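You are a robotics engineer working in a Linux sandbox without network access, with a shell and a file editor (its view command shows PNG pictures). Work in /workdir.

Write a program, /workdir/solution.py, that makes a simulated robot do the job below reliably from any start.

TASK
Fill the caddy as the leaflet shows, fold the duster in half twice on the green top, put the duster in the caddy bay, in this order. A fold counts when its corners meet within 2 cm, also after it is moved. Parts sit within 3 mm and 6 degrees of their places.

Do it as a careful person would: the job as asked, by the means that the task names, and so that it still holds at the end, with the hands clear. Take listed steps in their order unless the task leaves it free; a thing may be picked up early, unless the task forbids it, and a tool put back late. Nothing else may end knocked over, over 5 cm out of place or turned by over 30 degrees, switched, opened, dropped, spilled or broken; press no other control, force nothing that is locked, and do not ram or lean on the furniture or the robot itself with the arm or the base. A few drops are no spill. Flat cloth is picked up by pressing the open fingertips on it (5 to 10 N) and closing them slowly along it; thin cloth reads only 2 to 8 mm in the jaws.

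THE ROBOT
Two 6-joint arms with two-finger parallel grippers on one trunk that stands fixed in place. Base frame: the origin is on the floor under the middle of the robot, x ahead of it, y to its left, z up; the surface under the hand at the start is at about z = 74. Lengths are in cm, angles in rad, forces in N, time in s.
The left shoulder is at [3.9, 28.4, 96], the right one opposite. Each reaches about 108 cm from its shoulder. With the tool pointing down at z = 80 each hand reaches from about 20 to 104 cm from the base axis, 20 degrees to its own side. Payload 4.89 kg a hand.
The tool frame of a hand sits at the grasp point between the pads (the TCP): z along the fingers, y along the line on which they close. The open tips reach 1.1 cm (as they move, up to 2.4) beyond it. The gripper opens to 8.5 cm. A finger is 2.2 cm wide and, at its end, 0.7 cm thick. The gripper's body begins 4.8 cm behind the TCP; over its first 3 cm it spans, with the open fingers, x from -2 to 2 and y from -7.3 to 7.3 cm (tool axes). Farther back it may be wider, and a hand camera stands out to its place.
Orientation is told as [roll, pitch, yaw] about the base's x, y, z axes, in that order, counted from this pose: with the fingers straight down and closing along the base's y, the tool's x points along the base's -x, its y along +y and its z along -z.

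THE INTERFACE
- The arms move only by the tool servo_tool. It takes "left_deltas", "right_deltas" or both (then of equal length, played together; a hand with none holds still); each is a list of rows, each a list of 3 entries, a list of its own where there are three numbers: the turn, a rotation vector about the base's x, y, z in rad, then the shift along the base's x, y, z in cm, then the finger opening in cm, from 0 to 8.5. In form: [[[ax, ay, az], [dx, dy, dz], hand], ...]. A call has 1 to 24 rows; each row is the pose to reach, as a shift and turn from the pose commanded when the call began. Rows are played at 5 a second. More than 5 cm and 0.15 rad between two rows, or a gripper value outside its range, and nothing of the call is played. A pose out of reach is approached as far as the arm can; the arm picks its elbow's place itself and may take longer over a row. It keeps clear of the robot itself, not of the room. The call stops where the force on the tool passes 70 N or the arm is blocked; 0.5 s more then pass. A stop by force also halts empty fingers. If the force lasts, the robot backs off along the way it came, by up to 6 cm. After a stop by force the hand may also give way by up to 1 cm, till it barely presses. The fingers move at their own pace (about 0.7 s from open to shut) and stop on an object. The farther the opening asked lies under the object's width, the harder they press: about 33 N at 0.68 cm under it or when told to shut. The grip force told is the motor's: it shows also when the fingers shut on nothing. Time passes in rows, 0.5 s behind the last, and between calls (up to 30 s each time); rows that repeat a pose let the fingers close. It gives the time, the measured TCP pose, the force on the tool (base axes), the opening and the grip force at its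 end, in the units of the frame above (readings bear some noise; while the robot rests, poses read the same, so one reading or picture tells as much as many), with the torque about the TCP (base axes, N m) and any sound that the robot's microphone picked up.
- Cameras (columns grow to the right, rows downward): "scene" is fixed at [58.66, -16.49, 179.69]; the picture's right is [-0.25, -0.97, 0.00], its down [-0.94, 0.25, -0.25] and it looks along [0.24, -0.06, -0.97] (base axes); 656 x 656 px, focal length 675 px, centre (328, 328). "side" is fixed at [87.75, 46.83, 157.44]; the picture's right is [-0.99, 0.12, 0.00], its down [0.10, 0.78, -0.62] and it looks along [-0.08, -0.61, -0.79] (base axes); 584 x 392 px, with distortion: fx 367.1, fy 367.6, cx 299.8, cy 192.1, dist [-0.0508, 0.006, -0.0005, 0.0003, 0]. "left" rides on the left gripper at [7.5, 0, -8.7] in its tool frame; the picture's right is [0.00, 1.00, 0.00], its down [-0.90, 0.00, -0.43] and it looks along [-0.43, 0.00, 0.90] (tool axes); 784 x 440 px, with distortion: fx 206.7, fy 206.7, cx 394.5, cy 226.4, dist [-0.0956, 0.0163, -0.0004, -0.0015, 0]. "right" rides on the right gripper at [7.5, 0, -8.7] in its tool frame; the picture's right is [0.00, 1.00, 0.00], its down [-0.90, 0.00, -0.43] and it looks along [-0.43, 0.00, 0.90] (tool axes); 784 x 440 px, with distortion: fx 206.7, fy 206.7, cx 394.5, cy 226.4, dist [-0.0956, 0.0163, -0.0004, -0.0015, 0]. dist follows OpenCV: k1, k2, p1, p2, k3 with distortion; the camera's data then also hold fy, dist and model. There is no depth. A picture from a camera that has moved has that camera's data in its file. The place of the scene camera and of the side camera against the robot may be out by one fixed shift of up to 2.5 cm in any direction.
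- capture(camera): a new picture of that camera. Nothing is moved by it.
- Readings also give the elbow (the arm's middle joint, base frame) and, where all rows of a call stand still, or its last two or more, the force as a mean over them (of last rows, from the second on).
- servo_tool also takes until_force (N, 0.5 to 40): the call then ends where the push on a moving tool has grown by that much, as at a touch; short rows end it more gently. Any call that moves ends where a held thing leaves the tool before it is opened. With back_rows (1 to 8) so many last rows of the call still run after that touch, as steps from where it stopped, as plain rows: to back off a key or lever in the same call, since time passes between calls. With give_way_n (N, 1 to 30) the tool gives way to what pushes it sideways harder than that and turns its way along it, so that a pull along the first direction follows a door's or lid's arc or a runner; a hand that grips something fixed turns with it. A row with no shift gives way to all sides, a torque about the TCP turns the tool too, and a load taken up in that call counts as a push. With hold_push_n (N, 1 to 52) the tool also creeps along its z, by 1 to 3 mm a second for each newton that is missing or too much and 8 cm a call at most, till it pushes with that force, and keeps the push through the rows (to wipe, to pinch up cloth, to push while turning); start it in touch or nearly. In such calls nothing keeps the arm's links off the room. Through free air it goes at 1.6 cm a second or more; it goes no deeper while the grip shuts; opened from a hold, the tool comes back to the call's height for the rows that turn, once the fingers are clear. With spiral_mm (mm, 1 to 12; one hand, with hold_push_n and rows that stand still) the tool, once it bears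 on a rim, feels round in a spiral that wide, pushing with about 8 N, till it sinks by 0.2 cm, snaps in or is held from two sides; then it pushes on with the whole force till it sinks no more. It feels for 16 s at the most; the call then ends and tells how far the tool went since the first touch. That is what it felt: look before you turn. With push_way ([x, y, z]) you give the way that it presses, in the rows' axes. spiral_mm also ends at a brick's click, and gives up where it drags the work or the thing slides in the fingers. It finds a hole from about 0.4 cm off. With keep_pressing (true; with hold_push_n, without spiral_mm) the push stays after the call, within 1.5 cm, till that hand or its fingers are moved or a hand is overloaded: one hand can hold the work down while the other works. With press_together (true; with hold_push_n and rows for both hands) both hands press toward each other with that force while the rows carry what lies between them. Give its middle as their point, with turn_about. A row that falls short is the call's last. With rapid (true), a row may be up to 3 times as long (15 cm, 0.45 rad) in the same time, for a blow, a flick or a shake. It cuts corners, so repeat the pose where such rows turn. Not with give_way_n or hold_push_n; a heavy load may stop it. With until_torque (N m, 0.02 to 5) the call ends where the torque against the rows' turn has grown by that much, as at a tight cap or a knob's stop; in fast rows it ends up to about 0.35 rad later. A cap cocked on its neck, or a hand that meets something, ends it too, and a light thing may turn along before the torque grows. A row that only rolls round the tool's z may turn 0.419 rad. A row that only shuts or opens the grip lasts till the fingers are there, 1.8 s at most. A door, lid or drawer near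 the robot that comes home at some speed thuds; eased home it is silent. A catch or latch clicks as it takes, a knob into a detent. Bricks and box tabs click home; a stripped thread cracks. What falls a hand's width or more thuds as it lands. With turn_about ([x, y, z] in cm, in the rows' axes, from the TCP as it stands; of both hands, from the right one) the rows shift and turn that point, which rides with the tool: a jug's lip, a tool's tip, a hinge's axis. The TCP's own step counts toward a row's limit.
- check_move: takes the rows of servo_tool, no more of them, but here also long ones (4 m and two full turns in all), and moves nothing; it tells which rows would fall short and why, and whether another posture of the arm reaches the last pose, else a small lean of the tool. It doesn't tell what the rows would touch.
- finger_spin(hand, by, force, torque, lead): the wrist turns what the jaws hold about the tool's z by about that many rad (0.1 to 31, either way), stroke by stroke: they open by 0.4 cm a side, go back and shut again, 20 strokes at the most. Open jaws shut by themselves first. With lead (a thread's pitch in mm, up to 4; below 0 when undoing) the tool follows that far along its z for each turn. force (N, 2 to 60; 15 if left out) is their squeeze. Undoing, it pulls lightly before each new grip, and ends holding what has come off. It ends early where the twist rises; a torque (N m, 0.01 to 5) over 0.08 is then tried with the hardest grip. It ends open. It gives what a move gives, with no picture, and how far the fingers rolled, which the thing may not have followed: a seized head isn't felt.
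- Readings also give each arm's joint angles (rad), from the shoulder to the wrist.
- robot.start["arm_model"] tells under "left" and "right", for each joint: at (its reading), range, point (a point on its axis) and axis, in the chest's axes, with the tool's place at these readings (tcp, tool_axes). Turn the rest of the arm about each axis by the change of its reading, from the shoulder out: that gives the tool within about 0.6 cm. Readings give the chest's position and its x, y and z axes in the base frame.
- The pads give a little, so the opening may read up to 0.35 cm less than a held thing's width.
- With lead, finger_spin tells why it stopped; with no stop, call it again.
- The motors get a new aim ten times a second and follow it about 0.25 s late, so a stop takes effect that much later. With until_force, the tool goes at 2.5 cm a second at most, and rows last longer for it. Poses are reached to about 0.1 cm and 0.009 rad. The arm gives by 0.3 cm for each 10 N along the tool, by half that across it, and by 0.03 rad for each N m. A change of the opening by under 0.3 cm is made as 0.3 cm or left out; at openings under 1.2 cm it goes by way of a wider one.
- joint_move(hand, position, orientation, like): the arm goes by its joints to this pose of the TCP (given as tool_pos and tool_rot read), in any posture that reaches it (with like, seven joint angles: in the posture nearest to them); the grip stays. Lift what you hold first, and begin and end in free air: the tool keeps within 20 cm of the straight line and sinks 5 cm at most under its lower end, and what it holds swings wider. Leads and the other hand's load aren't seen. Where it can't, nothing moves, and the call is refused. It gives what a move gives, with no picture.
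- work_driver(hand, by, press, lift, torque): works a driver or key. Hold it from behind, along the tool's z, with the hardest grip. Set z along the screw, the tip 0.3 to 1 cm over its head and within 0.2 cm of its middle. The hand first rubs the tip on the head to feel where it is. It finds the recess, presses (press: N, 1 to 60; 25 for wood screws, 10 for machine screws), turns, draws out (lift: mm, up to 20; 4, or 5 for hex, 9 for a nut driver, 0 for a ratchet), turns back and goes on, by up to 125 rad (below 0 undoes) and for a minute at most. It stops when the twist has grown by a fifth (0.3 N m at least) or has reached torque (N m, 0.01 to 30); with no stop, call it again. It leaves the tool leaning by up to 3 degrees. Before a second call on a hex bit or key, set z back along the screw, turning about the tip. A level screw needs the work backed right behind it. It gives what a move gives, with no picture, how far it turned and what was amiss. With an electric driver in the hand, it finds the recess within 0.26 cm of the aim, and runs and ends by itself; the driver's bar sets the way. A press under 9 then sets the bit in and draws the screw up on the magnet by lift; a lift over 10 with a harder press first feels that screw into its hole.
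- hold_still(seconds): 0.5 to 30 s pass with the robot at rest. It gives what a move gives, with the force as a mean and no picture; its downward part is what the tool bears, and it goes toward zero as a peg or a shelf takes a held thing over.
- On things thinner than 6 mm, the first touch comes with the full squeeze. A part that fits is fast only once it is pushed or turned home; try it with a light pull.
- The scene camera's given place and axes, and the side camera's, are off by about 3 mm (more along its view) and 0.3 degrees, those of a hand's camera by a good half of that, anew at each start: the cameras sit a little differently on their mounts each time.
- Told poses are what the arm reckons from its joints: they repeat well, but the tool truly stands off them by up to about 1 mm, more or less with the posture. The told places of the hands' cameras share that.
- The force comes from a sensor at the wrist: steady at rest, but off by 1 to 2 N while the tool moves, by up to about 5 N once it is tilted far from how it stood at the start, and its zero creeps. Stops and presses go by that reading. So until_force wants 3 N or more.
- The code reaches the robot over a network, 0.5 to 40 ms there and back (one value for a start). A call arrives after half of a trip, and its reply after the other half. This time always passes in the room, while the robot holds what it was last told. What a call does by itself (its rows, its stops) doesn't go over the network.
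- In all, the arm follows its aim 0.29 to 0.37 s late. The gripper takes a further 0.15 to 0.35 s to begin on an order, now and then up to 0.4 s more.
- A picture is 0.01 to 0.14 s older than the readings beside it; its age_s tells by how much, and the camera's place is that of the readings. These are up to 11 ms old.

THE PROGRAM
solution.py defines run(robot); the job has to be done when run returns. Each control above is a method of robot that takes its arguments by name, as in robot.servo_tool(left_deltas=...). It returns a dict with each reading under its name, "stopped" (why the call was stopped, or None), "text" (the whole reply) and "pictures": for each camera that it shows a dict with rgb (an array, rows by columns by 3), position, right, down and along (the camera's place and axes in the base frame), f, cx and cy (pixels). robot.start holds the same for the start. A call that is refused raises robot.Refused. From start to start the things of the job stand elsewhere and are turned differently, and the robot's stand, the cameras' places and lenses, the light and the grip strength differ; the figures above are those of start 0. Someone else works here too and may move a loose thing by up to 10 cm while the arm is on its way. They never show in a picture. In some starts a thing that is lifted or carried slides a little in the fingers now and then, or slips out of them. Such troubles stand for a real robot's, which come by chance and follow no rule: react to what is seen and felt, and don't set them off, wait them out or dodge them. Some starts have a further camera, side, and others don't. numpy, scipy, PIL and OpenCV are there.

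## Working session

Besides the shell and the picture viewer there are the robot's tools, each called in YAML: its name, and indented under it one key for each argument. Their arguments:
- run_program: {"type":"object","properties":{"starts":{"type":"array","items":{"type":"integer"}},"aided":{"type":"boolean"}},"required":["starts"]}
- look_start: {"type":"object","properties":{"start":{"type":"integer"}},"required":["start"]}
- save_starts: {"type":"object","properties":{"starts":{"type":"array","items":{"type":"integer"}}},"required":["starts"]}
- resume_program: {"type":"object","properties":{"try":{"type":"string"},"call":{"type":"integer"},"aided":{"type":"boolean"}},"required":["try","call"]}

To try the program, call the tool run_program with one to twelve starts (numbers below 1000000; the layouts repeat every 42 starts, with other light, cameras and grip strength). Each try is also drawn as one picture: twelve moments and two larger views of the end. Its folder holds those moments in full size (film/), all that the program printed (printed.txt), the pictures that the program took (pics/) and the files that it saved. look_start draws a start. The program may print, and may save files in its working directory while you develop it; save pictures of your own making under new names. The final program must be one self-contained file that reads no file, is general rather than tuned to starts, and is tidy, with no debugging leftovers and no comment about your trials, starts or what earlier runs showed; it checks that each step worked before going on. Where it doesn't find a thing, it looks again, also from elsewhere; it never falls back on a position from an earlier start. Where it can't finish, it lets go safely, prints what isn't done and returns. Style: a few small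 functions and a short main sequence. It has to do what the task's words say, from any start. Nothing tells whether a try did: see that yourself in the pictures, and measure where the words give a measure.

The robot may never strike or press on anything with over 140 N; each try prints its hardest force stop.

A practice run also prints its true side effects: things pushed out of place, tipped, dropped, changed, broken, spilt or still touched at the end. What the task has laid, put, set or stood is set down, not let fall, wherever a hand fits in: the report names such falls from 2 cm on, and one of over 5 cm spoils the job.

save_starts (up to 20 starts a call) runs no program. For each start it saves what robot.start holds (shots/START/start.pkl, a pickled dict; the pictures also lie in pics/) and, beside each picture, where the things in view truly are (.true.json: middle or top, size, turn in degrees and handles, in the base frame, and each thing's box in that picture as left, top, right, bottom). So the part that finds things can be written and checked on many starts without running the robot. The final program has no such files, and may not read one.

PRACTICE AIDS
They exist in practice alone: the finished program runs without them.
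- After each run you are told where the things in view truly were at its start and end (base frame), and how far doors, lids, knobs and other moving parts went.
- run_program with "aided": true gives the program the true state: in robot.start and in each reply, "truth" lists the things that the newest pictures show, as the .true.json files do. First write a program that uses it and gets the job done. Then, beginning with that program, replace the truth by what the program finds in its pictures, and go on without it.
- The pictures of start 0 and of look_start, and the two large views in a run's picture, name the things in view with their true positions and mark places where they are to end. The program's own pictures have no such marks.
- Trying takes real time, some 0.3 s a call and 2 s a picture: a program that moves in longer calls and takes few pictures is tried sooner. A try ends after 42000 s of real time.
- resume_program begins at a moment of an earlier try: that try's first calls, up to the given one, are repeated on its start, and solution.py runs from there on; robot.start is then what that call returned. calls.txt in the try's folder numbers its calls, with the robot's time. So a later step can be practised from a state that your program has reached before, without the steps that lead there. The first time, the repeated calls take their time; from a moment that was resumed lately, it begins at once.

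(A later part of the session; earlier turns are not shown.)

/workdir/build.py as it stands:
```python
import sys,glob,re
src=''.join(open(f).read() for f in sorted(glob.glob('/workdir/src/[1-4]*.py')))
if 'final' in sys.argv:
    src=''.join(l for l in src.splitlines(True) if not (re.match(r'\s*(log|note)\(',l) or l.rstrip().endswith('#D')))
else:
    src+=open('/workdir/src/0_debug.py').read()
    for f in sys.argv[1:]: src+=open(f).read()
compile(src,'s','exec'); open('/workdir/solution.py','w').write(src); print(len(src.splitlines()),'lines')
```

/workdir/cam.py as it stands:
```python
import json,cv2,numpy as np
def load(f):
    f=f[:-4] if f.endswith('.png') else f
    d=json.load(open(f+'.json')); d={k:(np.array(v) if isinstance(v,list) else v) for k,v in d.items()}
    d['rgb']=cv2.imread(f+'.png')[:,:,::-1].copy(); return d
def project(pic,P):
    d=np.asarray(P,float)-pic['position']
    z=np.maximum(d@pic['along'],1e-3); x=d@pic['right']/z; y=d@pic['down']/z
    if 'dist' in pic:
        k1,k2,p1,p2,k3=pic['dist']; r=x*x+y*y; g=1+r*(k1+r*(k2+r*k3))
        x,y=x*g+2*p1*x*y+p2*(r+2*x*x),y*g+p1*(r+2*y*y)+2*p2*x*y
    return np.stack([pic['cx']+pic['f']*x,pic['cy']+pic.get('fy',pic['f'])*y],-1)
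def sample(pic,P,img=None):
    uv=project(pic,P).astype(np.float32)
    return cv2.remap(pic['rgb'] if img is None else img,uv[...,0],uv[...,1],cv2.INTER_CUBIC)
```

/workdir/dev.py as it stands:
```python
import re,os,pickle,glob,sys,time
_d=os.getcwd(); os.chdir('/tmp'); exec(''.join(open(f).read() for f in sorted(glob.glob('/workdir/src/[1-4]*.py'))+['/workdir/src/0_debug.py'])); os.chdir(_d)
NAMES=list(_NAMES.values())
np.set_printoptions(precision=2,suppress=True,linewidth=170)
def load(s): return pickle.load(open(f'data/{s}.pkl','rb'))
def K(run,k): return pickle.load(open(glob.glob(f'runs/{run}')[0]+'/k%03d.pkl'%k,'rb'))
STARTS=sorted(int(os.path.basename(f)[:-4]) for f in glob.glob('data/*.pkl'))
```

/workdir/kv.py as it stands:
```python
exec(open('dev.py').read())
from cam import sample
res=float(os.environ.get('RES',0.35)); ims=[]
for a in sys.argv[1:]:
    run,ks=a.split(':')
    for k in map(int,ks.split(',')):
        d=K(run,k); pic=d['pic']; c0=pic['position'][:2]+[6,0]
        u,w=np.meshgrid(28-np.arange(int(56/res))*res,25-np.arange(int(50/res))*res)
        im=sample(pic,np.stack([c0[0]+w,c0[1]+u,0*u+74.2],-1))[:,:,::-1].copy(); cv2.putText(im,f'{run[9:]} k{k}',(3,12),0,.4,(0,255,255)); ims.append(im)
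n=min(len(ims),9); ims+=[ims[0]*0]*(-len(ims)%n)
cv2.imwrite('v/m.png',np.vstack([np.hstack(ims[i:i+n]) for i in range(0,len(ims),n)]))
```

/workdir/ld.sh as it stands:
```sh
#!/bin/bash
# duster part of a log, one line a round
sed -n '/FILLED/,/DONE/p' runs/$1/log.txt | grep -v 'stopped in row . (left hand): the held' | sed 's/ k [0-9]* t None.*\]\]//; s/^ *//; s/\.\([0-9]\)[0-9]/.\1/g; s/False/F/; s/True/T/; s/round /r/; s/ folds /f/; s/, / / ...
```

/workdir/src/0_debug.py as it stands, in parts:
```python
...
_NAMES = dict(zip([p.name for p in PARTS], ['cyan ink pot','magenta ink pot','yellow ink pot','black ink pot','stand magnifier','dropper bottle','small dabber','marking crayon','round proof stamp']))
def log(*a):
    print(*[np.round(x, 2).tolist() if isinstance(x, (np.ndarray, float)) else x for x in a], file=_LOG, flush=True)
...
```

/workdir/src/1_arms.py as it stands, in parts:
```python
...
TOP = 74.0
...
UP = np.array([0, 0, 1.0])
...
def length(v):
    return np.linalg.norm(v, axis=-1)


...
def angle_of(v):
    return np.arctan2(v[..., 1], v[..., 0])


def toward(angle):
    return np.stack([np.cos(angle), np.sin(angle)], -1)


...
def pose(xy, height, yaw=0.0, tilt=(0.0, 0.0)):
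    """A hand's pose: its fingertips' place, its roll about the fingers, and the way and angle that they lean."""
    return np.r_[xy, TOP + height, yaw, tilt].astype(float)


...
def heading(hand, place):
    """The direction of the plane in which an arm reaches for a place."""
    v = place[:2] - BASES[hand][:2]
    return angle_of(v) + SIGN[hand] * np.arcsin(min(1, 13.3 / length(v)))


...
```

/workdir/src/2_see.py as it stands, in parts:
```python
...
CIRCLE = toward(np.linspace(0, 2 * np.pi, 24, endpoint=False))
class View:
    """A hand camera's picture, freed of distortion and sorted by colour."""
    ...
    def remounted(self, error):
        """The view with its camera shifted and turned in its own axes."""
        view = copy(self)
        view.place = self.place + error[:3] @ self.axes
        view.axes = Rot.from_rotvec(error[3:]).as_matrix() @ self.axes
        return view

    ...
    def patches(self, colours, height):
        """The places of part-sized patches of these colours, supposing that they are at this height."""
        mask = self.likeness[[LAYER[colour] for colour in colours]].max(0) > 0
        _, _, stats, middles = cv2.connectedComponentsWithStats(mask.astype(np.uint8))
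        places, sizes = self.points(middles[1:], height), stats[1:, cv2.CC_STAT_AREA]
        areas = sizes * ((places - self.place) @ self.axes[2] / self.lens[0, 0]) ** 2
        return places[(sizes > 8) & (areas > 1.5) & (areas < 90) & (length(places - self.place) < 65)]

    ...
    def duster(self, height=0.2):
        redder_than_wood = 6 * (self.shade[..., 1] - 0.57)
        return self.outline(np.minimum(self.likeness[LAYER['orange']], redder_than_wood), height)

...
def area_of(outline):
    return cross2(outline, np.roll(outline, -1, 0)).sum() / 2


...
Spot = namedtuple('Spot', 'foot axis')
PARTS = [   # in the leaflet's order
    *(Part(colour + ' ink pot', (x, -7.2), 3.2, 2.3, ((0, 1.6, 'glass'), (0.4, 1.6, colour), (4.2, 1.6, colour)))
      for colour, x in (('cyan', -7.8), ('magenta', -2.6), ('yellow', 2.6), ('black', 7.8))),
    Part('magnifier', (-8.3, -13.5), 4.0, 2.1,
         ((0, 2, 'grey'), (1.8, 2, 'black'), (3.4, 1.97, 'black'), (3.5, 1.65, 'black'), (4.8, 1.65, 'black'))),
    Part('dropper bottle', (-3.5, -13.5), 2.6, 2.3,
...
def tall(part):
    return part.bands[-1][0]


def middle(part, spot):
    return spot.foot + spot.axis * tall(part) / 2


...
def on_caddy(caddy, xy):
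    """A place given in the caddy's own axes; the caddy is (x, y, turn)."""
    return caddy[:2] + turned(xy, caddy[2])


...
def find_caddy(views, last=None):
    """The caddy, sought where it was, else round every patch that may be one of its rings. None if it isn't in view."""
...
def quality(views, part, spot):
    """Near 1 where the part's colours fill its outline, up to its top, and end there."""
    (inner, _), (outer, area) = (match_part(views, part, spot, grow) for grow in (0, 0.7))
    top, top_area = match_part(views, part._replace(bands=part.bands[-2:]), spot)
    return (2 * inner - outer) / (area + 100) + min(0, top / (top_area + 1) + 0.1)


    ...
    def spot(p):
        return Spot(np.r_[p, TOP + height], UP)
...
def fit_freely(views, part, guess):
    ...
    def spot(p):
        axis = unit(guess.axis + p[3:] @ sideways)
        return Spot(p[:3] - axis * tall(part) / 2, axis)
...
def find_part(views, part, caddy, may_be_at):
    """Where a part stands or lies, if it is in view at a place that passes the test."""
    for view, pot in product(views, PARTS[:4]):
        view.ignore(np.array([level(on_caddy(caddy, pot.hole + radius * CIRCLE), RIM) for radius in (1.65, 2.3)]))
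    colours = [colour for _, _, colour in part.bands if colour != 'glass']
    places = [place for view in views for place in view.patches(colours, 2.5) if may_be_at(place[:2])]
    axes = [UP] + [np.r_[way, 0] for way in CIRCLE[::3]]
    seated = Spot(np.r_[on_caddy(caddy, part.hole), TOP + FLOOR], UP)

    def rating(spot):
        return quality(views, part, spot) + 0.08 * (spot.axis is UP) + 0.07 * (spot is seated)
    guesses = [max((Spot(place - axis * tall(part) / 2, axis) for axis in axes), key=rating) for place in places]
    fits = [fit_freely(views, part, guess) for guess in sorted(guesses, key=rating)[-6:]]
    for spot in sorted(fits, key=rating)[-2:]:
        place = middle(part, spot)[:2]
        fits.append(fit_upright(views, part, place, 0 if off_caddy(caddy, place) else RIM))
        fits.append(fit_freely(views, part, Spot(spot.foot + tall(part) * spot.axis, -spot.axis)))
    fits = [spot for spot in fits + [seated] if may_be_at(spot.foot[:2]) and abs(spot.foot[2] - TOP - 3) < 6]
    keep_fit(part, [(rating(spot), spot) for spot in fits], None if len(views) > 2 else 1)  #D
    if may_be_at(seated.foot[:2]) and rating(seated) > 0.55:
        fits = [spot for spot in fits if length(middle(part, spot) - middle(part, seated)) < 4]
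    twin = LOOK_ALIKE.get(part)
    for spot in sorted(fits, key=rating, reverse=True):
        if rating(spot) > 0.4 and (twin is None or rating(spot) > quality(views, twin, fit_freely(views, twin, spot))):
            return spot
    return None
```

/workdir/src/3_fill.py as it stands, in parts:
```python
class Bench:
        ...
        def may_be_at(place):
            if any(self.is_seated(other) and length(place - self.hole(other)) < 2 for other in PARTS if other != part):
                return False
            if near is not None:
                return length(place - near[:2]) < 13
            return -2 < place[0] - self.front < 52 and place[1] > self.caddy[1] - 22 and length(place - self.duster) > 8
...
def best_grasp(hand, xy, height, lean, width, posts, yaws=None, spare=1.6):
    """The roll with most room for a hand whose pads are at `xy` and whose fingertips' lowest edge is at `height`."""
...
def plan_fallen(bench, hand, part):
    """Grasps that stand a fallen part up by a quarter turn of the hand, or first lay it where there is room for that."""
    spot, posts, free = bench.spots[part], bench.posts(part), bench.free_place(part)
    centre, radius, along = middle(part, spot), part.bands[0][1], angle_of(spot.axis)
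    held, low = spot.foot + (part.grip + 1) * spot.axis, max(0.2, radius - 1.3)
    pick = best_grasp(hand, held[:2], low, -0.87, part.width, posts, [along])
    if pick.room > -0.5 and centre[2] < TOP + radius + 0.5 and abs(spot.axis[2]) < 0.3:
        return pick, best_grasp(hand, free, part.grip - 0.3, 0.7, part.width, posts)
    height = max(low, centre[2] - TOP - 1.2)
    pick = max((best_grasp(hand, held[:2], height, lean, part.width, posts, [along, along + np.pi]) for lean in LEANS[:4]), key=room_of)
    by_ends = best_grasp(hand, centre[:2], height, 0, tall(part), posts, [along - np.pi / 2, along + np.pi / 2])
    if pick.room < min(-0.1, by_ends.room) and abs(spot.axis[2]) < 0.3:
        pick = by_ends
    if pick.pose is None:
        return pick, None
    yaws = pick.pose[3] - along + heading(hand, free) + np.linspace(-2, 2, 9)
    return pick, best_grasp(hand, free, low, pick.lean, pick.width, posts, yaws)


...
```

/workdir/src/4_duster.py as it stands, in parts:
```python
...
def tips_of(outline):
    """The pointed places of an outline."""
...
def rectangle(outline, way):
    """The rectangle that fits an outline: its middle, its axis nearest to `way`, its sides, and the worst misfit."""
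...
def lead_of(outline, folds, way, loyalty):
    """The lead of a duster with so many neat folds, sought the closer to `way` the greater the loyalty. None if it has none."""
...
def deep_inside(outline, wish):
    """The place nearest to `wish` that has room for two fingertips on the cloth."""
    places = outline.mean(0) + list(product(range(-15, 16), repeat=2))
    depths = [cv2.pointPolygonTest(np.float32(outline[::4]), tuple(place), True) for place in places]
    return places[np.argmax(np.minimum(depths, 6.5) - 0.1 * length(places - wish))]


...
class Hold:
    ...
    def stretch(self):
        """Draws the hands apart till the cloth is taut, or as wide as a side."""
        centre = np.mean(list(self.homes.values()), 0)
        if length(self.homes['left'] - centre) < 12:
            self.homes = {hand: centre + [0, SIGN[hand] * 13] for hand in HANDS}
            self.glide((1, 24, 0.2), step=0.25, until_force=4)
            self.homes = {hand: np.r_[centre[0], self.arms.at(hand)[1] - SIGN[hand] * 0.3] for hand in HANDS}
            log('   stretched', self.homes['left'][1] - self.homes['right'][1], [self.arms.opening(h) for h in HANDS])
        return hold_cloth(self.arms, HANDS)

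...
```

```bash
cd /workdir && python - <<'E'
def sub(f,a,b):
    s=open(f).read(); assert s.count(a)==1,(f,a,s.count(a)); open(f,'w').write(s.replace(a,b))
f='src/2_see.py'
sub(f,'''    places = [place for view in views for place in view.patches(colours, 2.5) if may_be_at(place[:2])]
    axes = [UP] + [np.r_[way, 0] for way in CIRCLE[::3]]
''','')
sub(f,'''        return quality(views, part, spot) + 0.08 * (spot.axis is UP) + 0.07 * (spot is seated)
    guesses = [max((Spot(place - axis * tall(part) / 2, axis) for axis in axes), key=rating) for place in places]
    fits = [fit_freely(views, part, guess) for guess in sorted(guesses, key=rating)[-6:]]
''','''        sunk = max(0, TOP - middle(part, spot)[2] + abs(spot.axis[2]) * tall(part) / 2)
        return quality(views, part, spot) + 0.08 * (spot.axis is UP) + 0.07 * (spot is seated) - 0.1 * sunk
    fits = []
    for height, axes in ((2.5, [UP]), (part.bands[0][1], np.c_[CIRCLE, np.zeros(24)][::2])):
        guesses = [max((Spot(place - axis * tall(part) / 2, axis) for axis in axes), key=rating)
                   for view in views for place in view.patches(colours, height) if may_be_at(place[:2])]
        fits += [fit_freely(views, part, guess) for guess in sorted(guesses, key=rating)[-4:]]
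''')
f='src/3_fill.py'
sub(f,'''    pick = best_grasp(hand, held[:2], low, -0.87, part.width, posts, [along])
    if pick.room > -0.5 and centre[2] < TOP + radius + 0.5 and abs(spot.axis[2]) < 0.3:
        return pick, best_grasp(hand, free, part.grip - 0.3, 0.7, part.width, posts)
''','''
    def upending(xy, yaw):
        return best_grasp(hand, xy, low, -0.87, part.width, posts, [yaw])
    if upending(held[:2], along).room > -0.5 and centre[2] < TOP + radius + 0.6 and abs(spot.axis[2]) < 0.35:
        return upending(held[:2], along), best_grasp(hand, free, part.grip - 0.3, 0.7, part.width, posts)
''')
sub(f,'''    yaws = pick.pose[3] - along + heading(hand, free) + np.linspace(-2, 2, 9)
    return pick, best_grasp(hand, free, low, pick.lean, pick.width, posts, yaws)
''','''    ways = [way for way in angle_of(CIRCLE) if all(upending(free, way + slack).room > -0.2 for slack in (-0.3, 0.3))]
    return pick, best_grasp(hand, free, low, pick.lean, pick.width, posts, pick.pose[3] - along + np.array(ways))
''')
sub(f,"min(-0.1, by_ends.room) and abs(spot.axis[2]) < 0.3:","min(-0.1, by_ends.room) and abs(spot.axis[2]) < 0.35:")
E
cat > t15.py <<'E'
exec(open('dev.py').read())
from multiprocessing import Pool
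def one(d):
    run=os.path.basename(d); L=open(d+'/log.txt').read(); m=re.search(r'bearings (\S+) (\S+) (\[.*?\]) (\[.*?\])',L)
    caddy=np.array(eval(m[3])); mount=np.array(eval(m[4]))/[1,1,1,57,57,57]; out=[]; n=0; seen=set(); t0=time.time()
    for k,name in re.findall(r'fit!? (\d+) (.*?) near',L.split('FILLED')[0]):
        k=int(k); p=[p for p in PARTS if p.name==name][0]; ks=[K(run,j) for j in (k-1,k)]
        t=[t for t in ks[1]['truth'] if t['name']==_NAMES[name]]
        if not t: continue
        t=t[0]; c=np.array(t['centre']); key=(name,tuple(np.round(c)))
        if key in seen and t['tilt']<5: continue
        seen.add(key)
        views=[View(j['pic']).remounted(mount*(j['hand']=='right')) for j in ks]
        if length(c[:2]-caddy[:2])<20:
            c2=find_caddy(views,caddy); caddy=caddy if c2 is None else c2
        s=find_part(views,p,caddy,lambda q:length(q-c[:2])<13 and not any(length(q-on_caddy(caddy,o.hole))<2 for o in PARTS[:PARTS.index(p)])); n+=1
        if s is None: out.append((k,name[:4],None)); continue
        e=length(middle(p,s)-c); tilt=np.degrees(np.arccos(np.clip(s.axis[2],-1,1)))
        if e>0.35 or abs(tilt-t['tilt'])>12: out.append((k,name[:4],round(float(e),2),round(tilt),t['tilt']))
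    return run,n,'%.1fs'%((time.time()-t0)/n),out
with Pool(2) as P:
    for r in P.map(one,sys.argv[1:],1): print(*r)
E
OMP_NUM_THREADS=1 timeout 570 python t15.py runs/037* runs/038* runs/034_start{0,18}
```

```text
037_start17 21 0.8s [(31, 'cray', 0.39, 77, 90), (33, 'cray', 0.47, 77, 90), (35, 'cray', 0.41, 75, 90), (37, 'cray', 0.44, 76, 90), (39, 'cray', 0.4, 76, 90), (41, 'cray', 0.31, 72, 90)]
038_start14 30 1.1s [(38, 'drop', 4.7, 20, 90)]
038_start7 19 0.9s []
038_start9 18 0.8s []
034_start0 18 0.9s []
034_start18 18 0.9s []
```

```bash
cd /workdir && python build.py && cp -r src old/src_039
```

```text
1087 lines
```

run_program:
  starts: [14,15,1,2,4,5,6,18]
  aided: true

```text
start 14: the program ran to its end; ended at 828 s after 445 calls; force stops 0; side effects: none; picture: runs/039_start14/film.png
truly, at the start (base frame, cm): caddy middle [73.9, -58.4, 75.1], turned 172.0 degrees; cyan ink pot middle [79.6, -6.1, 76.1], turned -69.0 degrees; magenta ink pot middle [86.7, -10.9, 76.1], turned -175.0 degrees; yellow ink pot middle [81.1, -22.3, 76.1], turned 20.0 degrees; black ink pot middle [65.3, -26.4, 76.1], turned -126.0 degrees; stand magnifier middle [91.5, -25.1, 76.4], turned -91.0 degrees; dropper bottle middle [99.0, -31.0, 77.5], turned -132.0 degrees; small dabber middle [68.5, -20.2, 76.6], turned -60.0 degrees; round proof stamp middle [96.3, -6.1, 76.5], turned 162.0 degrees; marking crayon middle [86.9, -27.6, 76.3], turned 157.0 degrees; duster middle [71.3, 14.4, 75.8], its own corners [[75.1, 13.5, 74.1], [79.3, 8.6, 77.2], [69.4, 20.7, 75.5], [68.2, 22.4, 74.1]], 26% lying open; green top top [92.0, -20.0, 74.0], turned -90.0 degrees; caddy bay top [73.0, -64.5, 74.8], turned 172.0 degrees
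truly, at the end (base frame, cm): caddy middle [73.6, -58.4, 75.1], turned 172.0 degrees; cyan ink pot middle [82.3, -52.3, 76.9], turned -132.0 degrees; magenta ink pot middle [77.1, -51.6, 76.9], turned 124.0 degrees; yellow ink pot middle [72.0, -50.9, 76.9], turned -34.0 degrees; black ink pot middle [66.9, -50.2, 76.9], turned -169.0 degrees; stand magnifier middle [83.6, -46.2, 77.2], turned -67.0 degrees; dropper bottle middle [78.9, -45.6, 78.3], turned -121.0 degrees; small dabber middle [75.0, -45.0, 77.4], turned -80.0 degrees; round proof stamp middle [67.1, -44.0, 77.3], turned 134.0 degrees; marking crayon middle [71.5, -44.4, 77.1], turned 160.0 degrees; duster middle [72.2, -63.4, 75.2], its own corners [[66.0, -55.9, 75.4], [66.8, -56.0, 75.5], [66.0, -56.1, 74.9], [65.7, -56.1, 75.0]], 27% lying open; green top top [92.0, -20.0, 74.0], turned -90.0 degrees; caddy bay top [72.7, -64.5, 74.8], turned 172.0 degrees

start 15: the program ran to its end; ended at 944 s after 475 calls; force stops 0; side effects: none; picture: runs/039_start15/film.png
truly, at the start (base frame, cm): caddy middle [71.2, -52.5, 75.1], turned -179.0 degrees; cyan ink pot middle [87.8, -38.6, 76.1], turned -78.0 degrees; magenta ink pot middle [76.5, -20.8, 76.1], turned 6.0 degrees; yellow ink pot middle [65.6, -24.2, 76.1], turned 0.0 degrees; black ink pot middle [56.5, -28.2, 76.1], turned -121.0 degrees; stand magnifier middle [86.7, -27.5, 76.4], turned 95.0 degrees; dropper bottle middle [71.4, -27.8, 77.5], turned 23.0 degrees; small dabber middle [85.9, -19.0, 76.6], turned -120.0 degrees; round proof stamp middle [93.4, -2.8, 76.5], turned -138.0 degrees; marking crayon middle [91.2, 11.6, 76.3], turned 73.0 degrees; duster middle [75.7, 19.8, 76.2], its own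 corners [[78.3, 18.7, 74.1], [80.4, 12.6, 74.1], [66.5, 22.4, 74.1], [76.4, 28.9, 74.4]], 23% lying open; green top top [87.0, -10.0, 74.0], turned -90.0 degrees; caddy bay top [71.3, -58.6, 74.8], turned -179.0 degrees
truly, at the end (base frame, cm): caddy middle [71.0, -52.5, 75.1], turned -180.0 degrees; cyan ink pot middle [78.9, -45.3, 76.9], turned -106.0 degrees; magenta ink pot middle [73.7, -45.3, 76.9], turned -40.0 degrees; yellow ink pot middle [68.5, -45.3, 76.9], turned -47.0 degrees; black ink pot middle [63.3, -45.3, 76.9], turned -154.0 degrees; stand magnifier middle [79.3, -39.0, 77.2], turned 131.0 degrees; dropper bottle middle [74.5, -39.0, 78.3], turned 43.0 degrees; small dabber middle [70.7, -39.0, 77.4], turned -138.0 degrees; round proof stamp middle [62.7, -39.1, 77.3], turned -164.0 degrees; marking crayon middle [67.2, -39.1, 77.1], turned 41.0 degrees; duster middle [70.0, -57.3, 75.2], its own corners [[63.1, -50.8, 75.2], [63.6, -51.2, 75.4], [62.9, -50.5, 74.9], [62.7, -50.9, 75.0]], 26% lying open; green top top [87.0, -10.0, 74.0], turned -90.0 degrees; caddy bay top [71.0, -58.6, 74.8], turned -180.0 degrees

start 1: the program ran to its end; ended at 887 s after 470 calls; force stops 0; side effects: none; picture: runs/039_start1/film.png
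truly, at the start (base frame, cm): caddy middle [77.3, -58.5, 75.1], turned -105.0 degrees; cyan ink pot middle [76.0, -20.4, 76.1], turned 5.0 degrees; magenta ink pot middle [91.1, -30.9, 76.1], turned 132.0 degrees; yellow ink pot middle [65.0, -35.5, 76.1], turned -85.0 degrees; black ink pot middle [88.5, -8.8, 76.1], turned -84.0 degrees; stand magnifier middle [92.8, -3.0, 76.4], turned 179.0 degrees; dropper bottle middle [70.5, -23.2, 77.5], turned -55.0 degrees; small dabber middle [91.1, 4.1, 76.6], turned 126.0 degrees; round proof stamp middle [78.1, -4.5, 76.5], turned -13.0 degrees; marking crayon middle [88.6, -14.1, 76.3], turned -115.0 degrees; duster middle [79.6, 20.6, 76.2], its own corners [[83.0, 21.3, 74.1], [88.9, 18.4, 76.4], [72.6, 24.9, 78.8], [77.0, 28.1, 74.1]], 20% lying open; green top top [92.0, -15.0, 74.0], turned -90.0 degrees; caddy bay top [83.2, -60.0, 74.8], turned -105.0 degrees
truly, at the end (base frame, cm): caddy middle [77.3, -58.5, 75.1], turned -105.0 degrees; cyan ink pot middle [72.3, -49.0, 76.9], turned 26.0 degrees; magenta ink pot middle [71.0, -54.1, 76.9], turned 72.0 degrees; yellow ink pot middle [69.8, -59.1, 76.9], turned -145.0 degrees; black ink pot middle [68.4, -64.1, 76.9], turned -164.0 degrees; stand magnifier middle [66.4, -47.0, 77.2], turned 145.0 degrees; dropper bottle middle [65.3, -51.6, 78.3], turned 19.0 degrees; small dabber middle [64.3, -55.3, 77.4], turned 168.0 degrees; round proof stamp middle [62.2, -63.2, 77.3], turned -79.0 degrees; marking crayon middle [63.4, -58.8, 77.1], turned 132.0 degrees; duster middle [83.0, -58.7, 75.2], its own corners [[78.3, -50.3, 75.2], [78.3, -50.8, 75.4], [77.7, -50.4, 74.9], [77.2, -51.0, 75.0]], 27% lying open; green top top [92.0, -15.0, 74.0],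 turned -90.0 degrees; caddy bay top [83.2, -60.0, 74.8], turned -105.0 degrees

start 2: the program ran to its end; ended at 541 s after 281 calls; force stops 0; side effects: proof cloth on the floor; picture: runs/039_start2/film.png
truly, at the start (base frame, cm): caddy middle [83.9, -47.4, 75.1], turned -86.0 degrees; cyan ink pot middle [71.0, -30.3, 76.1], turned 61.0 degrees; magenta ink pot middle [72.6, -16.4, 76.1], turned 177.0 degrees; yellow ink pot middle [97.0, -22.8, 76.1], turned -171.0 degrees; black ink pot middle [90.3, -16.6, 76.1], turned -110.0 degrees; stand magnifier middle [77.5, -9.0, 76.4], turned 23.0 degrees; dropper bottle middle [93.6, -3.6, 77.5], turned -48.0 degrees; small dabber middle [93.8, -28.1, 76.6], turned -13.0 degrees; round proof stamp middle [82.0, -25.4, 76.5], turned 23.0 degrees; marking crayon middle [90.2, -8.5, 76.3], turned -142.0 degrees; duster middle [71.6, 15.8, 76.3], its own corners [[74.1, 14.4, 74.1], [78.5, 9.5, 74.1], [66.1, 16.9, 74.1], [67.4, 25.2, 74.1]], 19% lying open; green top top [92.0, -10.0, 74.0], turned -90.0 degrees; caddy bay top [90.0, -47.0, 74.8], turned -86.0 degrees
truly, at the end (base frame, cm): caddy middle [83.9, -47.7, 75.1], turned -88.0 degrees; cyan ink pot middle [76.6, -40.2, 76.9], turned 106.0 degrees; magenta ink pot middle [76.7, -45.4, 76.9], turned 117.0 degrees; yellow ink pot middle [76.8, -50.6, 76.9], turned 138.0 degrees; black ink pot middle [77.0, -55.8, 76.9], turned -165.0 degrees; stand magnifier middle [70.2, -39.8, 77.2], turned 0.0 degrees; dropper bottle middle [70.3, -44.7, 78.3], turned -163.0 degrees; small dabber middle [70.4, -48.4, 77.4], turned -85.0 degrees; round proof stamp middle [70.7, -56.5, 77.3], turned -6.0 degrees; marking crayon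 middle [70.6, -52.0, 77.1], turned 111.0 degrees; duster middle [55.2, -3.5, 1.5], its own corners [[55.2, -21.1, 0.9], [54.8, -10.7, 0.1], [54.9, -2.4, 3.4], [56.5, 4.5, 1.7]], 25% lying open; green top top [92.0, -10.0, 74.0], turned -90.0 degrees; caddy bay top [90.0, -47.6, 74.8], turned -88.0 degrees
Not done: the duster was not found

start 4: the program ran to its end; ended at 870 s after 453 calls; force stops 0; side effects: none; picture: runs/039_start4/film.png
truly, at the start (base frame, cm): caddy middle [73.3, -44.6, 75.1], turned -158.0 degrees; cyan ink pot middle [79.0, -20.8, 76.1], turned 88.0 degrees; magenta ink pot middle [92.4, -12.2, 76.1], turned 27.0 degrees; yellow ink pot middle [78.0, -12.4, 76.1], turned -32.0 degrees; black ink pot middle [70.2, 3.8, 76.1], turned 62.0 degrees; stand magnifier middle [88.8, -6.0, 76.4], turned 177.0 degrees; dropper bottle middle [81.3, 0.8, 77.5], turned 0.0 degrees; small dabber middle [95.1, -28.2, 76.6], turned 127.0 degrees; round proof stamp middle [90.2, 10.0, 76.5], turned 169.0 degrees; marking crayon middle [83.9, -8.3, 76.3], turned -109.0 degrees; duster middle [67.3, 23.1, 76.0], its own corners [[70.8, 22.3, 74.1], [74.7, 17.7, 76.4], [61.0, 30.0, 74.1], [69.2, 33.3, 74.1]], 23% lying open; green top top [87.0, -5.0, 74.0], turned -90.0 degrees; caddy bay top [75.6, -50.2, 74.8], turned -158.0 degrees
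truly, at the end (base frame, cm): caddy middle [73.3, -44.5, 75.1], turned -159.0 degrees; cyan ink pot middle [78.0, -35.0, 76.9], turned 66.0 degrees; magenta ink pot middle [73.1, -36.9, 76.9], turned -1.0 degrees; yellow ink pot middle [68.2, -38.8, 76.9], turned -64.0 degrees; black ink pot middle [63.5, -40.7, 76.9], turned 24.0 degrees; stand magnifier middle [76.1, -29.0, 77.2], turned -143.0 degrees; dropper bottle middle [71.6, -30.8, 78.3], turned 22.0 degrees; small dabber middle [68.1, -32.0, 77.4], turned 138.0 degrees; round proof stamp middle [60.6, -35.0, 77.3], turned 118.0 degrees; marking crayon middle [64.8, -33.4, 77.1], turned -92.0 degrees; duster middle [74.6, -49.2, 75.2], its own corners [[65.4, -45.9, 75.2], [66.0, -45.5, 75.3], [65.4, -45.8, 74.9], [65.3, -45.9, 75.0]], 27% lying open; green top top [87.0, -5.0, 74.0], turned -90.0 degrees; caddy bay top [75.5, -50.2, 74.8], turned -159.0 degrees

start 5: the program ran to its end; ended at 841 s after 444 calls; force stops 0; side effects: none; picture: runs/039_start5/film.png
truly, at the start (base frame, cm): caddy middle [80.2, -51.3, 75.1], turned -156.0 degrees; cyan ink pot middle [86.6, -11.3, 76.1], turned 8.0 degrees; magenta ink pot middle [72.3, -13.5, 76.1], turned -64.0 degrees; yellow ink pot middle [64.1, -22.7, 76.1], turned -150.0 degrees; black ink pot middle [89.6, -22.6, 76.1], turned -119.0 degrees; stand magnifier middle [71.4, -21.0, 76.4], turned 23.0 degrees; dropper bottle middle [97.6, -16.3, 77.5], turned -50.0 degrees; small dabber middle [90.7, -4.0, 76.6], turned -6.0 degrees; round proof stamp middle [78.6, -11.6, 76.5], turned -41.0 degrees; marking crayon middle [87.3, -15.9, 76.3], turned 84.0 degrees; duster middle [78.7, 17.2, 76.0], its own corners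 [[82.4, 17.1, 74.1], [82.2, 10.0, 75.8], [82.4, 20.2, 77.5], [84.5, 26.6, 74.2]], 24% lying open; green top top [92.0, -10.0, 74.0], turned -90.0 degrees; caddy bay top [82.7, -56.8, 74.8], turned -156.0 degrees
truly, at the end (base frame, cm): caddy middle [80.6, -51.4, 75.1], turned -156.0 degrees; cyan ink pot middle [84.9, -41.7, 76.9], turned 27.0 degrees; magenta ink pot middle [80.1, -43.7, 76.9], turned -89.0 degrees; yellow ink pot middle [75.4, -45.8, 76.9], turned -166.0 degrees; black ink pot middle [70.6, -48.0, 76.9], turned -128.0 degrees; stand magnifier middle [82.7, -35.8, 77.2], turned 75.0 degrees; dropper bottle middle [78.4, -37.7, 78.3], turned -16.0 degrees; small dabber middle [74.8, -39.2, 77.4], turned -12.0 degrees; round proof stamp middle [67.5, -42.4, 77.3], turned -49.0 degrees; marking crayon middle [71.6, -40.6, 77.1], turned 109.0 degrees; duster middle [82.1, -56.1, 75.1], its own corners [[73.6, -52.2, 75.3], [73.0, -52.3, 75.1], [72.8, -53.2, 75.0], [72.8, -53.1, 74.9]], 28% lying open; green top top [92.0, -10.0, 74.0], turned -90.0 degrees; caddy bay top [83.0, -57.0, 74.8], turned -156.0 degrees

start 6: the program ran to its end; ended at 786 s after 407 calls; force stops 0; side effects: none; picture: runs/039_start6/film.png
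truly, at the start (base frame, cm): caddy middle [72.4, -32.6, 75.1], turned 178.0 degrees; cyan ink pot middle [84.9, 3.5, 76.1], turned -32.0 degrees; magenta ink pot middle [75.4, -8.6, 76.1], turned 79.0 degrees; yellow ink pot middle [61.7, 8.7, 76.1], turned -135.0 degrees; black ink pot middle [57.2, -2.5, 76.1], turned 173.0 degrees; stand magnifier middle [70.8, 2.4, 76.4], turned -96.0 degrees; dropper bottle middle [92.8, -16.3, 77.5], turned -34.0 degrees; small dabber middle [69.3, 13.7, 76.6], turned -75.0 degrees; round proof stamp middle [84.5, 11.2, 76.5], turned -95.0 degrees; marking crayon middle [88.4, -3.8, 76.3], turned -116.0 degrees; duster middle [69.0, 43.5, 75.9], its own corners [[72.8, 42.4, 74.1], [76.6, 39.2, 76.4], [66.3, 50.0, 74.1], [68.5, 53.0, 74.1]], 23% lying open; green top top [87.0, 10.0, 74.0], turned -90.0 degrees; caddy bay top [72.1, -38.7, 74.8], turned 178.0 degrees
truly, at the end (base frame, cm): caddy middle [72.4, -32.6, 75.1], turned 178.0 degrees; cyan ink pot middle [80.6, -25.7, 76.9], turned -97.0 degrees; magenta ink pot middle [75.3, -25.5, 76.9], turned 20.0 degrees; yellow ink pot middle [70.2, -25.3, 76.9], turned 151.0 degrees; black ink pot middle [65.0, -25.1, 76.9], turned 116.0 degrees; stand magnifier middle [81.2, -19.5, 77.2], turned -89.0 degrees; dropper bottle middle [76.4, -19.3, 78.3], turned -25.0 degrees; small dabber middle [72.6, -19.1, 77.4], turned -100.0 degrees; round proof stamp middle [64.6, -18.9, 77.3], turned -112.0 degrees; marking crayon middle [69.1, -19.1, 77.1], turned -124.0 degrees; duster middle [71.5, -37.9, 75.2], its own corners [[64.6, -30.6, 74.9], [65.7, -30.6, 76.2], [65.3, -30.6, 75.3], [64.8, -31.1, 75.3]], 27% lying open; green top top [87.0, 10.0, 74.0], turned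 -90.0 degrees; caddy bay top [72.2, -38.7, 74.8], turned 178.0 degrees

start 18: the program ran to its end; ended at 1077 s after 545 calls; force stops 0; side effects: none; picture: runs/039_start18/film.png
truly, at the start (base frame, cm): caddy middle [91.0, -37.5, 75.1], turned -175.0 degrees; cyan ink pot middle [68.6, -16.4, 76.1], turned 66.0 degrees; magenta ink pot middle [79.6, 7.5, 76.1], turned -118.0 degrees; yellow ink pot middle [79.2, -3.8, 76.1], turned 61.0 degrees; black ink pot middle [70.6, -25.2, 76.1], turned -110.0 degrees; stand magnifier middle [85.5, -5.5, 76.4], turned -72.0 degrees; dropper bottle middle [89.7, -14.4, 77.5], turned -82.0 degrees; small dabber middle [71.2, -11.0, 76.6], turned 116.0 degrees; round proof stamp middle [98.9, -13.4, 76.5], turned 129.0 degrees; marking crayon middle [104.8, -9.8, 76.3], turned 101.0 degrees; duster middle [85.6, 31.9, 76.4], its own corners [[88.1, 32.6, 74.1], [94.3, 28.8, 75.0], [77.6, 33.7, 74.1], [84.2, 43.0, 74.1]], 23% lying open; green top top [97.0, -5.0, 74.0], turned -90.0 degrees; caddy bay top [91.5, -43.6, 74.8], turned -175.0 degrees
truly, at the end (base frame, cm): caddy middle [91.1, -37.8, 75.1], turned -175.0 degrees; cyan ink pot middle [98.2, -30.0, 76.9], turned 13.0 degrees; magenta ink pot middle [93.2, -30.5, 76.9], turned -174.0 degrees; yellow ink pot middle [88.0, -30.8, 76.9], turned 7.0 degrees; black ink pot middle [82.8, -31.3, 76.9], turned -140.0 degrees; stand magnifier middle [98.2, -23.7, 77.2], turned -49.0 degrees; dropper bottle middle [93.4, -24.2, 78.3], turned -68.0 degrees; small dabber middle [89.7, -24.5, 77.4], turned 105.0 degrees; round proof stamp middle [81.7, -25.2, 77.3], turned 123.0 degrees; marking crayon middle [86.1, -24.8, 77.1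], turned 93.0 degrees; duster middle [91.2, -43.4, 75.2], its own corners [[83.6, -37.5, 75.1], [83.6, -37.2, 74.9], [83.8, -37.6, 75.4], [83.5, -37.4, 75.2]], 27% lying open; green top top [97.0, -5.0, 74.0], turned -90.0 degrees; caddy bay top [91.6, -43.9, 74.8], turned -175.0 degrees
```

```bash
cd /workdir && ./ld.sh 039_start2; python - <<'E'
import cv2; a=cv2.imread('/workdir/runs/039_start2/film.png'); print(a.shape)
E
SEL='round|edge' N=12 RES=0.36 python sv.py runs/039_start2; tail -22 runs/039_start2/calls.txt | head -3;  grep -n 'edge k\|round' runs/039_start2/log.txt | tail -3 | cut -c1-140; tail -4 runs/039_start2/log.txt | cut -c1-150
```

```text
FILLED 377.1
r0f0 0.1;slid [60.0 1.3] 0.0 17.1 F;over 1.6 0.7;scoop failed [0.3 -1.6 1.6 9.0] [0.0 0.1 0.9 2.2]
r1f0 0.2
r2f0 0.2;pinch [64.9 8.9 74.6 -0.3 0.0 0.0] 0.3
r3f0 0.4;slid [60.5 4.4] -0.0 22.5 F;
(1000, 1280, 3)
(127, 690, 3)
260 514.3 s servo_tool
261 515.9 s servo_tool
262 519.3 s servo_tool
50:round 1 folds 0 k 62 t None [[56.4,2.9,69.7],[55.1,11.6,73.9],[63.4,-2.8,74.1],[64.0,-7.2,74.1]] 0.22
51:round 2 folds 0 k 63 t None [[57.0,1.8,74.1],[61.8,11.1,74.1],[71.6,-2.8,74.7],[70.4,-7.3,74.1]] 0.24
53:round 3 folds 0 k 64 t None [[75.1,6.4,74.1],[71.9,21.6,74.2],[70.8,-4.5,74.2],[72.6,-10.3,74.1]] 0.43
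round 2 folds 0 k 63 t None [[57.0,1.8,74.1],[61.8,11.1,74.1],[71.6,-2.8,74.7],[70.4,-7.3,74.1]] 0.24
   pinch [64.91, 8.99, 74.61, -0.31, 0.0, 0.0] 0.31
round 3 folds 0 k 64 t None [[75.1,6.4,74.1],[71.9,21.6,74.2],[70.8,-4.5,74.2],[72.6,-10.3,74.1]] 0.43
   slid [60.51, 4.47] -0.07 22.51 False
```

View /workdir/v/m.png

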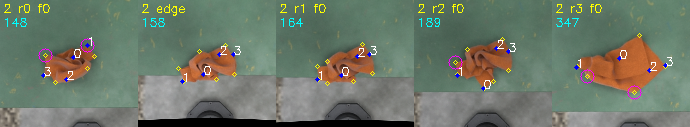

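```bash
cd /workdir && RES=0.25 python kv.py 039_start2:64,65,66; python - <<'E'
import os; os.chdir('/workdir'); exec(open('dev.py').read())
for k in (64,65,66):
    d=K('039_start2',k); print(k,[t['own_corners'] for t in d['truth'] if t['name']=='duster'])
o=View(K('039_start2',65)['pic']).duster(); l=lead_of(o,0,0,30); dep=(o-l.near)@toward(l.way); print(l,dep.mean(),dep.min(),dep.max(),area_of(o),deep_inside(o,l.near+7.5*toward(l.way)))
E
grep -n capture runs/039_start2/calls.txt | sed -n '64,66p' | tr '\n' ' '
```

```text
64 [[[75.1, 6.4, 74.1], [71.9, 21.6, 74.2], [70.8, -4.5, 74.2], [72.6, -10.3, 74.1]]]
65 [[[69.8, 2.2, 74.1], [61.1, 15.9, 74.1], [69.1, -9.5, 74.2], [72.5, -14.5, 74.1]]]
66 [[[55.2, -21.1, 0.9], [54.8, -10.7, 0.1], [54.9, -2.4, 3.4], [56.5, 4.5, 1.7]]]
Lead(near=array([60.51,  4.47]), way=np.float64(-0.07150206112252278), span=np.float64(22.513730257705017), whole=np.False_) 7.053313487540776 -1.7240901889520872 19.5515003692696 350.9762599087256 [66.35  1.19]
247:247 485.4 s capture 255:255 502.5 s capture 263:263 519.3 s capture 
```

View /workdir/v/m.png

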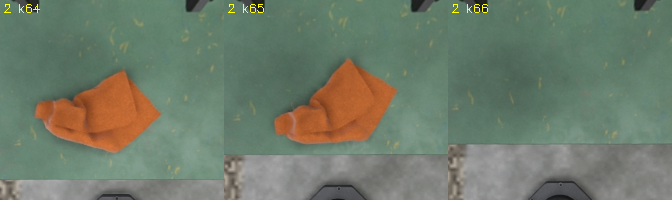

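```bash
cd /workdir && cat > t16.py <<'E'
exec(open('dev.py').read())
for d in sys.argv[1:]:
    N=pickle.load(open(d+'/notes.pkl','rb')); out=[d[5:]]
    for i,n in enumerate(N):
        if n['tag'].startswith('round') and N[i-1]['tag']=='trail right' and not n['tag'].endswith('0') and n['own'] is not None:
            held=N[i-1]['own'][:,2]>80; c=n['own']
            if n['tag'].endswith('1'):
                top,bot=c[held],c[~held]; top,bot=top[top[:,1].argsort()],bot[bot[:,1].argsort()]
                out.append('F1 R%s L%s w%.1f'%((top[0]-bot[0]).round(1),(top[1]-bot[1]).round(1),rectangle(n['c'],0)[2][0]))
            else: out.append('F2 %s w%s'%((c[held].mean(0)-c[~held].mean(0)).round(1),rectangle(n['c'],0)[2].round(1)))
    c=N[-1]['own']; out.append('end %.1f'%length(c[:,None]-c).max()); out.append(rectangle(N[-1]['c'],0)[2].round(1))
    print(*out)
E
python t16.py runs/037* runs/038_start{7,9} runs/039_start{14,15,1,4,5,6,18} | sed 's/  */ /g; s/\[ /[/g'
```

```text
037_start17 F1 R[0.1 0.4 0.2] L[0.2 0.6 0.1] w14.5 F2 [0.3 0.7 0.3] w[14.5 14.9] end 1.1 [14.9 15.2]
038_start7 F1 R[0. 0. 0.2] L[0.2 0. 0.3] w14.4 F2 [0.2 0. 0.2] w[14.8 14.8] end 0.9 [14.8 15. ]
038_start9 F1 R[0.6 0.4 0.7] L[0.3 0.2 0.1] w14.6 F2 [0.6 0.4 0.5] w[14.7 15. ] end 1.2 [14.9 15. ]
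039_start14 F1 R[0.1 0.4 0.2] L[2.4 1. -1.1] w14.5 F2 [0.5 0.2 0.2] w[14.4 14.7] end 1.2 [14.8 14.9]
039_start15 F1 R[0.5 0.3 0.2] L[0.5 -0.3 0.7] w14.4 F2 [0.6 -0. 0.3] w[14.5 14.6] end 1.1 [14.9 14.9]
039_start1 F1 R[0.4 -0.5 0. ] L[0.1 0.3 0.3] w14.4 F2 [0.7 0.6 0.3] w[14.7 14.8] end 1.3 [15. 15.]
039_start4 F1 R[-0.1 0.3 0.1] L[0.6 0.1 1.2] w14.5 F2 [0.2 0.2 0.3] w[14.5 14.9] end 0.9 [14.8 14.9]
039_start5 F1 R[0.2 0.3 0.2] L[0.2 0.3 0.1] w14.5 F2 [0.7 0.6 0.2] w[14.5 15. ] end 1.3 [14.8 15.1]
039_start6 F1 R[0.3 0.3 1. ] L[-0.3 0.5 0.3] w14.5 F2 [0.7 0.5 1.1] w[14.5 14.9] end 1.7 [14.8 15. ]
039_start18 F1 R[0.1 0.3 0.2] L[0.5 0. 0.2] w14.5 F2 [-0.1 0.2 0.3] w[14.6 14.9] end 0.7 [14.8 15. ]
```

```bash
cd /workdir && grep -B8 -A5 'folds 1 k' runs/039_start14/log.txt | grep 'k [0-9]\|tips' | cut -c1-150 | sed 's/ t None//'; grep 'folds 2 k' runs/039_start14/log.txt | head -1 | cut -c1-150;  SEL='folds 1|trail' SL=0,4 N=12 RES=0.25 python sv.py runs/039_start14
```

```text
trail left k 85 [[62.4,-12.9,74.1],[72.3,-12.2,87.6],[72.3,16.1,87.4],[63.5,15.5,75.4]] 0.53
   tips [63.69, 16.56, 1.92]
trail left k 86 [[62.1,-12.9,74.1],[72.2,-12.2,87.6],[72.2,16.2,87.4],[63.2,15.7,75.4]] 0.54
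   tips [63.35, 16.66, 1.89]
trail right k 87 [[62.1,-12.9,74.1],[72.2,-12.2,87.6],[72.2,16.1,87.4],[63.2,15.7,75.4]] 0.54
   tips [61.93, -12.83, 1.58]
round 3 folds 1 k 88 [[62.6,-13.1,74.1],[62.7,-12.7,74.3],[64.1,16.2,74.3],[61.7,15.2,75.4]] 0.51
edge k 90 [[54.5,9.6,73.0],[54.6,9.4,73.8],[83.7,6.3,74.3],[82.7,8.6,75.4]] 0.51
round 4 folds 2 k 93 t None [[64.0,11.1,74.3],[64.6,10.9,74.5],[63.8,10.7,74.1],[63.7,10.8,74.2]] 0.27
(184, 800, 3)
```

View /workdir/v/m.png

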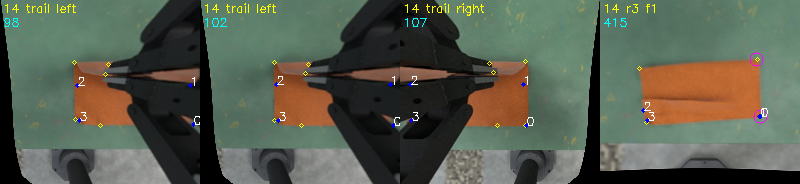

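```bash
cd /workdir && cat > t17.py <<'E'
exec(open('dev.py').read())
rows=[];mis=[]
for d in sys.argv[1:]:
    N=pickle.load(open(d+'/notes.pkl','rb'))
    for n in N:
        if n['tag'].startswith('trail') and n['c'] is not None and n['own'] is not None:
            s=1 if 'left' in n['tag'] else -1; low=n['own'][n['own'][:,2]<80]
            c=low[(s*low[:,1]).argmax()]; t=min(tips_of(n['c']),key=lambda t:length(t.place-c[:2]))
            rows.append((round(float(t.angle),2),round(float(c[2]-74),1),*np.round((t.place-c[:2])*[1,s],1).tolist(),d[-2:]))
        if n['tag'].endswith('folds 1'): r=rectangle(n['c'],0); mis.append((d[-2:],round(float(r[3]),2)))
rows.sort(); a=np.array([r[:4] for r in rows]); print(len(rows),np.median(a,0),a.std(0)); print(rows[:3]); print(rows[-8:]); print([r for r in rows if r[1]>0.6]); print(mis)
E
python t17.py runs/037* runs/038_start{7,9} runs/039_start{14,15,1,4,5,6,18}; for s in 15 1 18 6; do ./ld.sh 039_start$s | sed 's/over [^;]*;//g; s/slid \[[^]]*\] //g; s/stretched/st/; s/scooped/sc/'; done
```

```text
43 [ 1.62  0.1  -0.2   0.2 ] [0.11 0.44 0.27 2.  ]
[(1.47, 0.1, 0.0, 0.1, 't4'), (1.51, 0.1, -0.2, 0.1, '17'), (1.53, 0.1, -0.5, 0.2, '18')]
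[(1.8, 1.2, -0.3, 4.7, 't4'), (1.81, 0.2, -0.5, 4.3, 't1'), (1.82, 1.5, -0.6, 4.4, 't6'), (1.83, 0.3, -0.2, 5.6, 't5'), (1.85, 0.3, -0.6, 5.1, '17'), (1.85, 0.3, -0.6, 6.3, '18'), (1.89, 1.4, 0.2, 1.0, '14'), (1.92, 1.4, 0.2, 1.1, '14')]
[(1.59, 1.0, -0.5, 0.1, 't1'), (1.62, 1.1, -0.5, -0.3, '15'), (1.67, 1.0, -0.5, -0.0, 't7'), (1.78, 1.3, -0.9, -0.0, 't9'), (1.8, 1.2, -0.3, 4.7, 't4'), (1.82, 1.5, -0.6, 4.4, 't6'), (1.89, 1.4, 0.2, 1.0, '14'), (1.92, 1.4, 0.2, 1.1, '14')]
[('17', 0.44), ('t7', 0.39), ('t9', 0.3), ('14', 0.7), ('15', 0.21), ('t1', 0.35), ('t4', 0.24), ('t5', 0.3), ('t6', 0.29), ('18', 0.26)]
FILLED 376.5
r0f0 0.2;pinch [68.3 21.1 74.3 -0.1 0.0 0.0] 0.2
r1f0 0.4;0.3 28.0 F;-2.7 20.9 F;-0.6 23.6 F;-0.6 15.5 F
r2f0 0.3;-2.5 20.6 F;2.6 23.4 F;0.7 15.6 F;0.0 15.2 F
r3f0 0.4;sc 0.2 0.2;st 20.0 [0.2 0.2]
r4f0 0.8;0.2 28.6 T;0.0 27.8 F;sc 0.2 0.2
r5f0 1.0;sc 0.2 0.2
r6f1 0.5;0.0 14.4 T;sc 0.2 0.2
r7f2 0.2;-0.0 0 T;sc 0.5
r8f2 0.2;DONE 898.7;
FILLED 445.4
r0f0 0.2;-0.6 16.5 F;-0.0 15.5 F;sc 0.2 0.3;st 12.8 [0.1 0.2]
r1f0 0.4;-1.6 18.0 F;-0.1 17.8 F;sc 0.3 0.1;st 17.7 [0.2 0.1]
r2f0 0.8;0.1 29.3 T;sc 0.1 0.1
r3f1 0.5;0.0 14.3 T;sc 0.3 0.2
r4f2 0.2;-0.0 0 T;sc 0.5
r5f2 0.2;DONE 839.9;
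FILLED 349.4
r0f0 0.2;-0.1 16.9 F;-0.0 17.4 F;sc 0.4 0.1;st 25.3 [0.4 0.1]
r1f0 0.4;-0.0 27.8 F;over 3.3 0.2
r2f0 0.3
r3f0 0.4;over 2.9 0.0
r4f0 0.4
r5f0 0.4;over 2.7 0.1
r6f0 0.3
r7f0 0.4;pinch [65.8 -5.6 74.2 0.3 0.0 0.0] 1.0
r8f0 0.3;0.0 16.8 F;scoop failed [0.4 2.8 1.4 4.7] [0.0 0.6 -1.5 -2.2]
r9f0 0.3
r10f0 0.3
r11f0 0.3;0.0 26.1 F;over 2.5 0.6
r12f0 0.3
r13f0 0.5
r14f0 0.5;sc 0.1 0.2
r15f0 1.0;sc 0.2 0.2
r16f1 0.5;0.0 14.4 T;sc 0.2 0.2
r17f2 0.2;-0.0 0 T;sc 0.4
r18f2 0.2;DONE 1032.1;
FILLED 329.8
r0f0 0.2;pinch [64.0 49.4 74.3 0.3 0.0 0.0] 0.6
r1f0 0.3;0.0 20.1 F;sc 0.4 0.3;st 17.9 [0.2 0.2]
r2f0 0.8;0.1 29.3 T;0.0 29.3 T;scoop failed [0.2 -2.6 -2.7 2.3] [0.0 -1.8 -0.3 1.3]
r3f0 0.7
r4f0 0.9
r5f0 0.9;sc 0.1 0.1
r6f1 0.5;0.0 14.4 T;sc 0.2 0.2
r7f2 0.2;-0.0 0 T;sc 0.4
r8f2 0.2;DONE 742.0;
```

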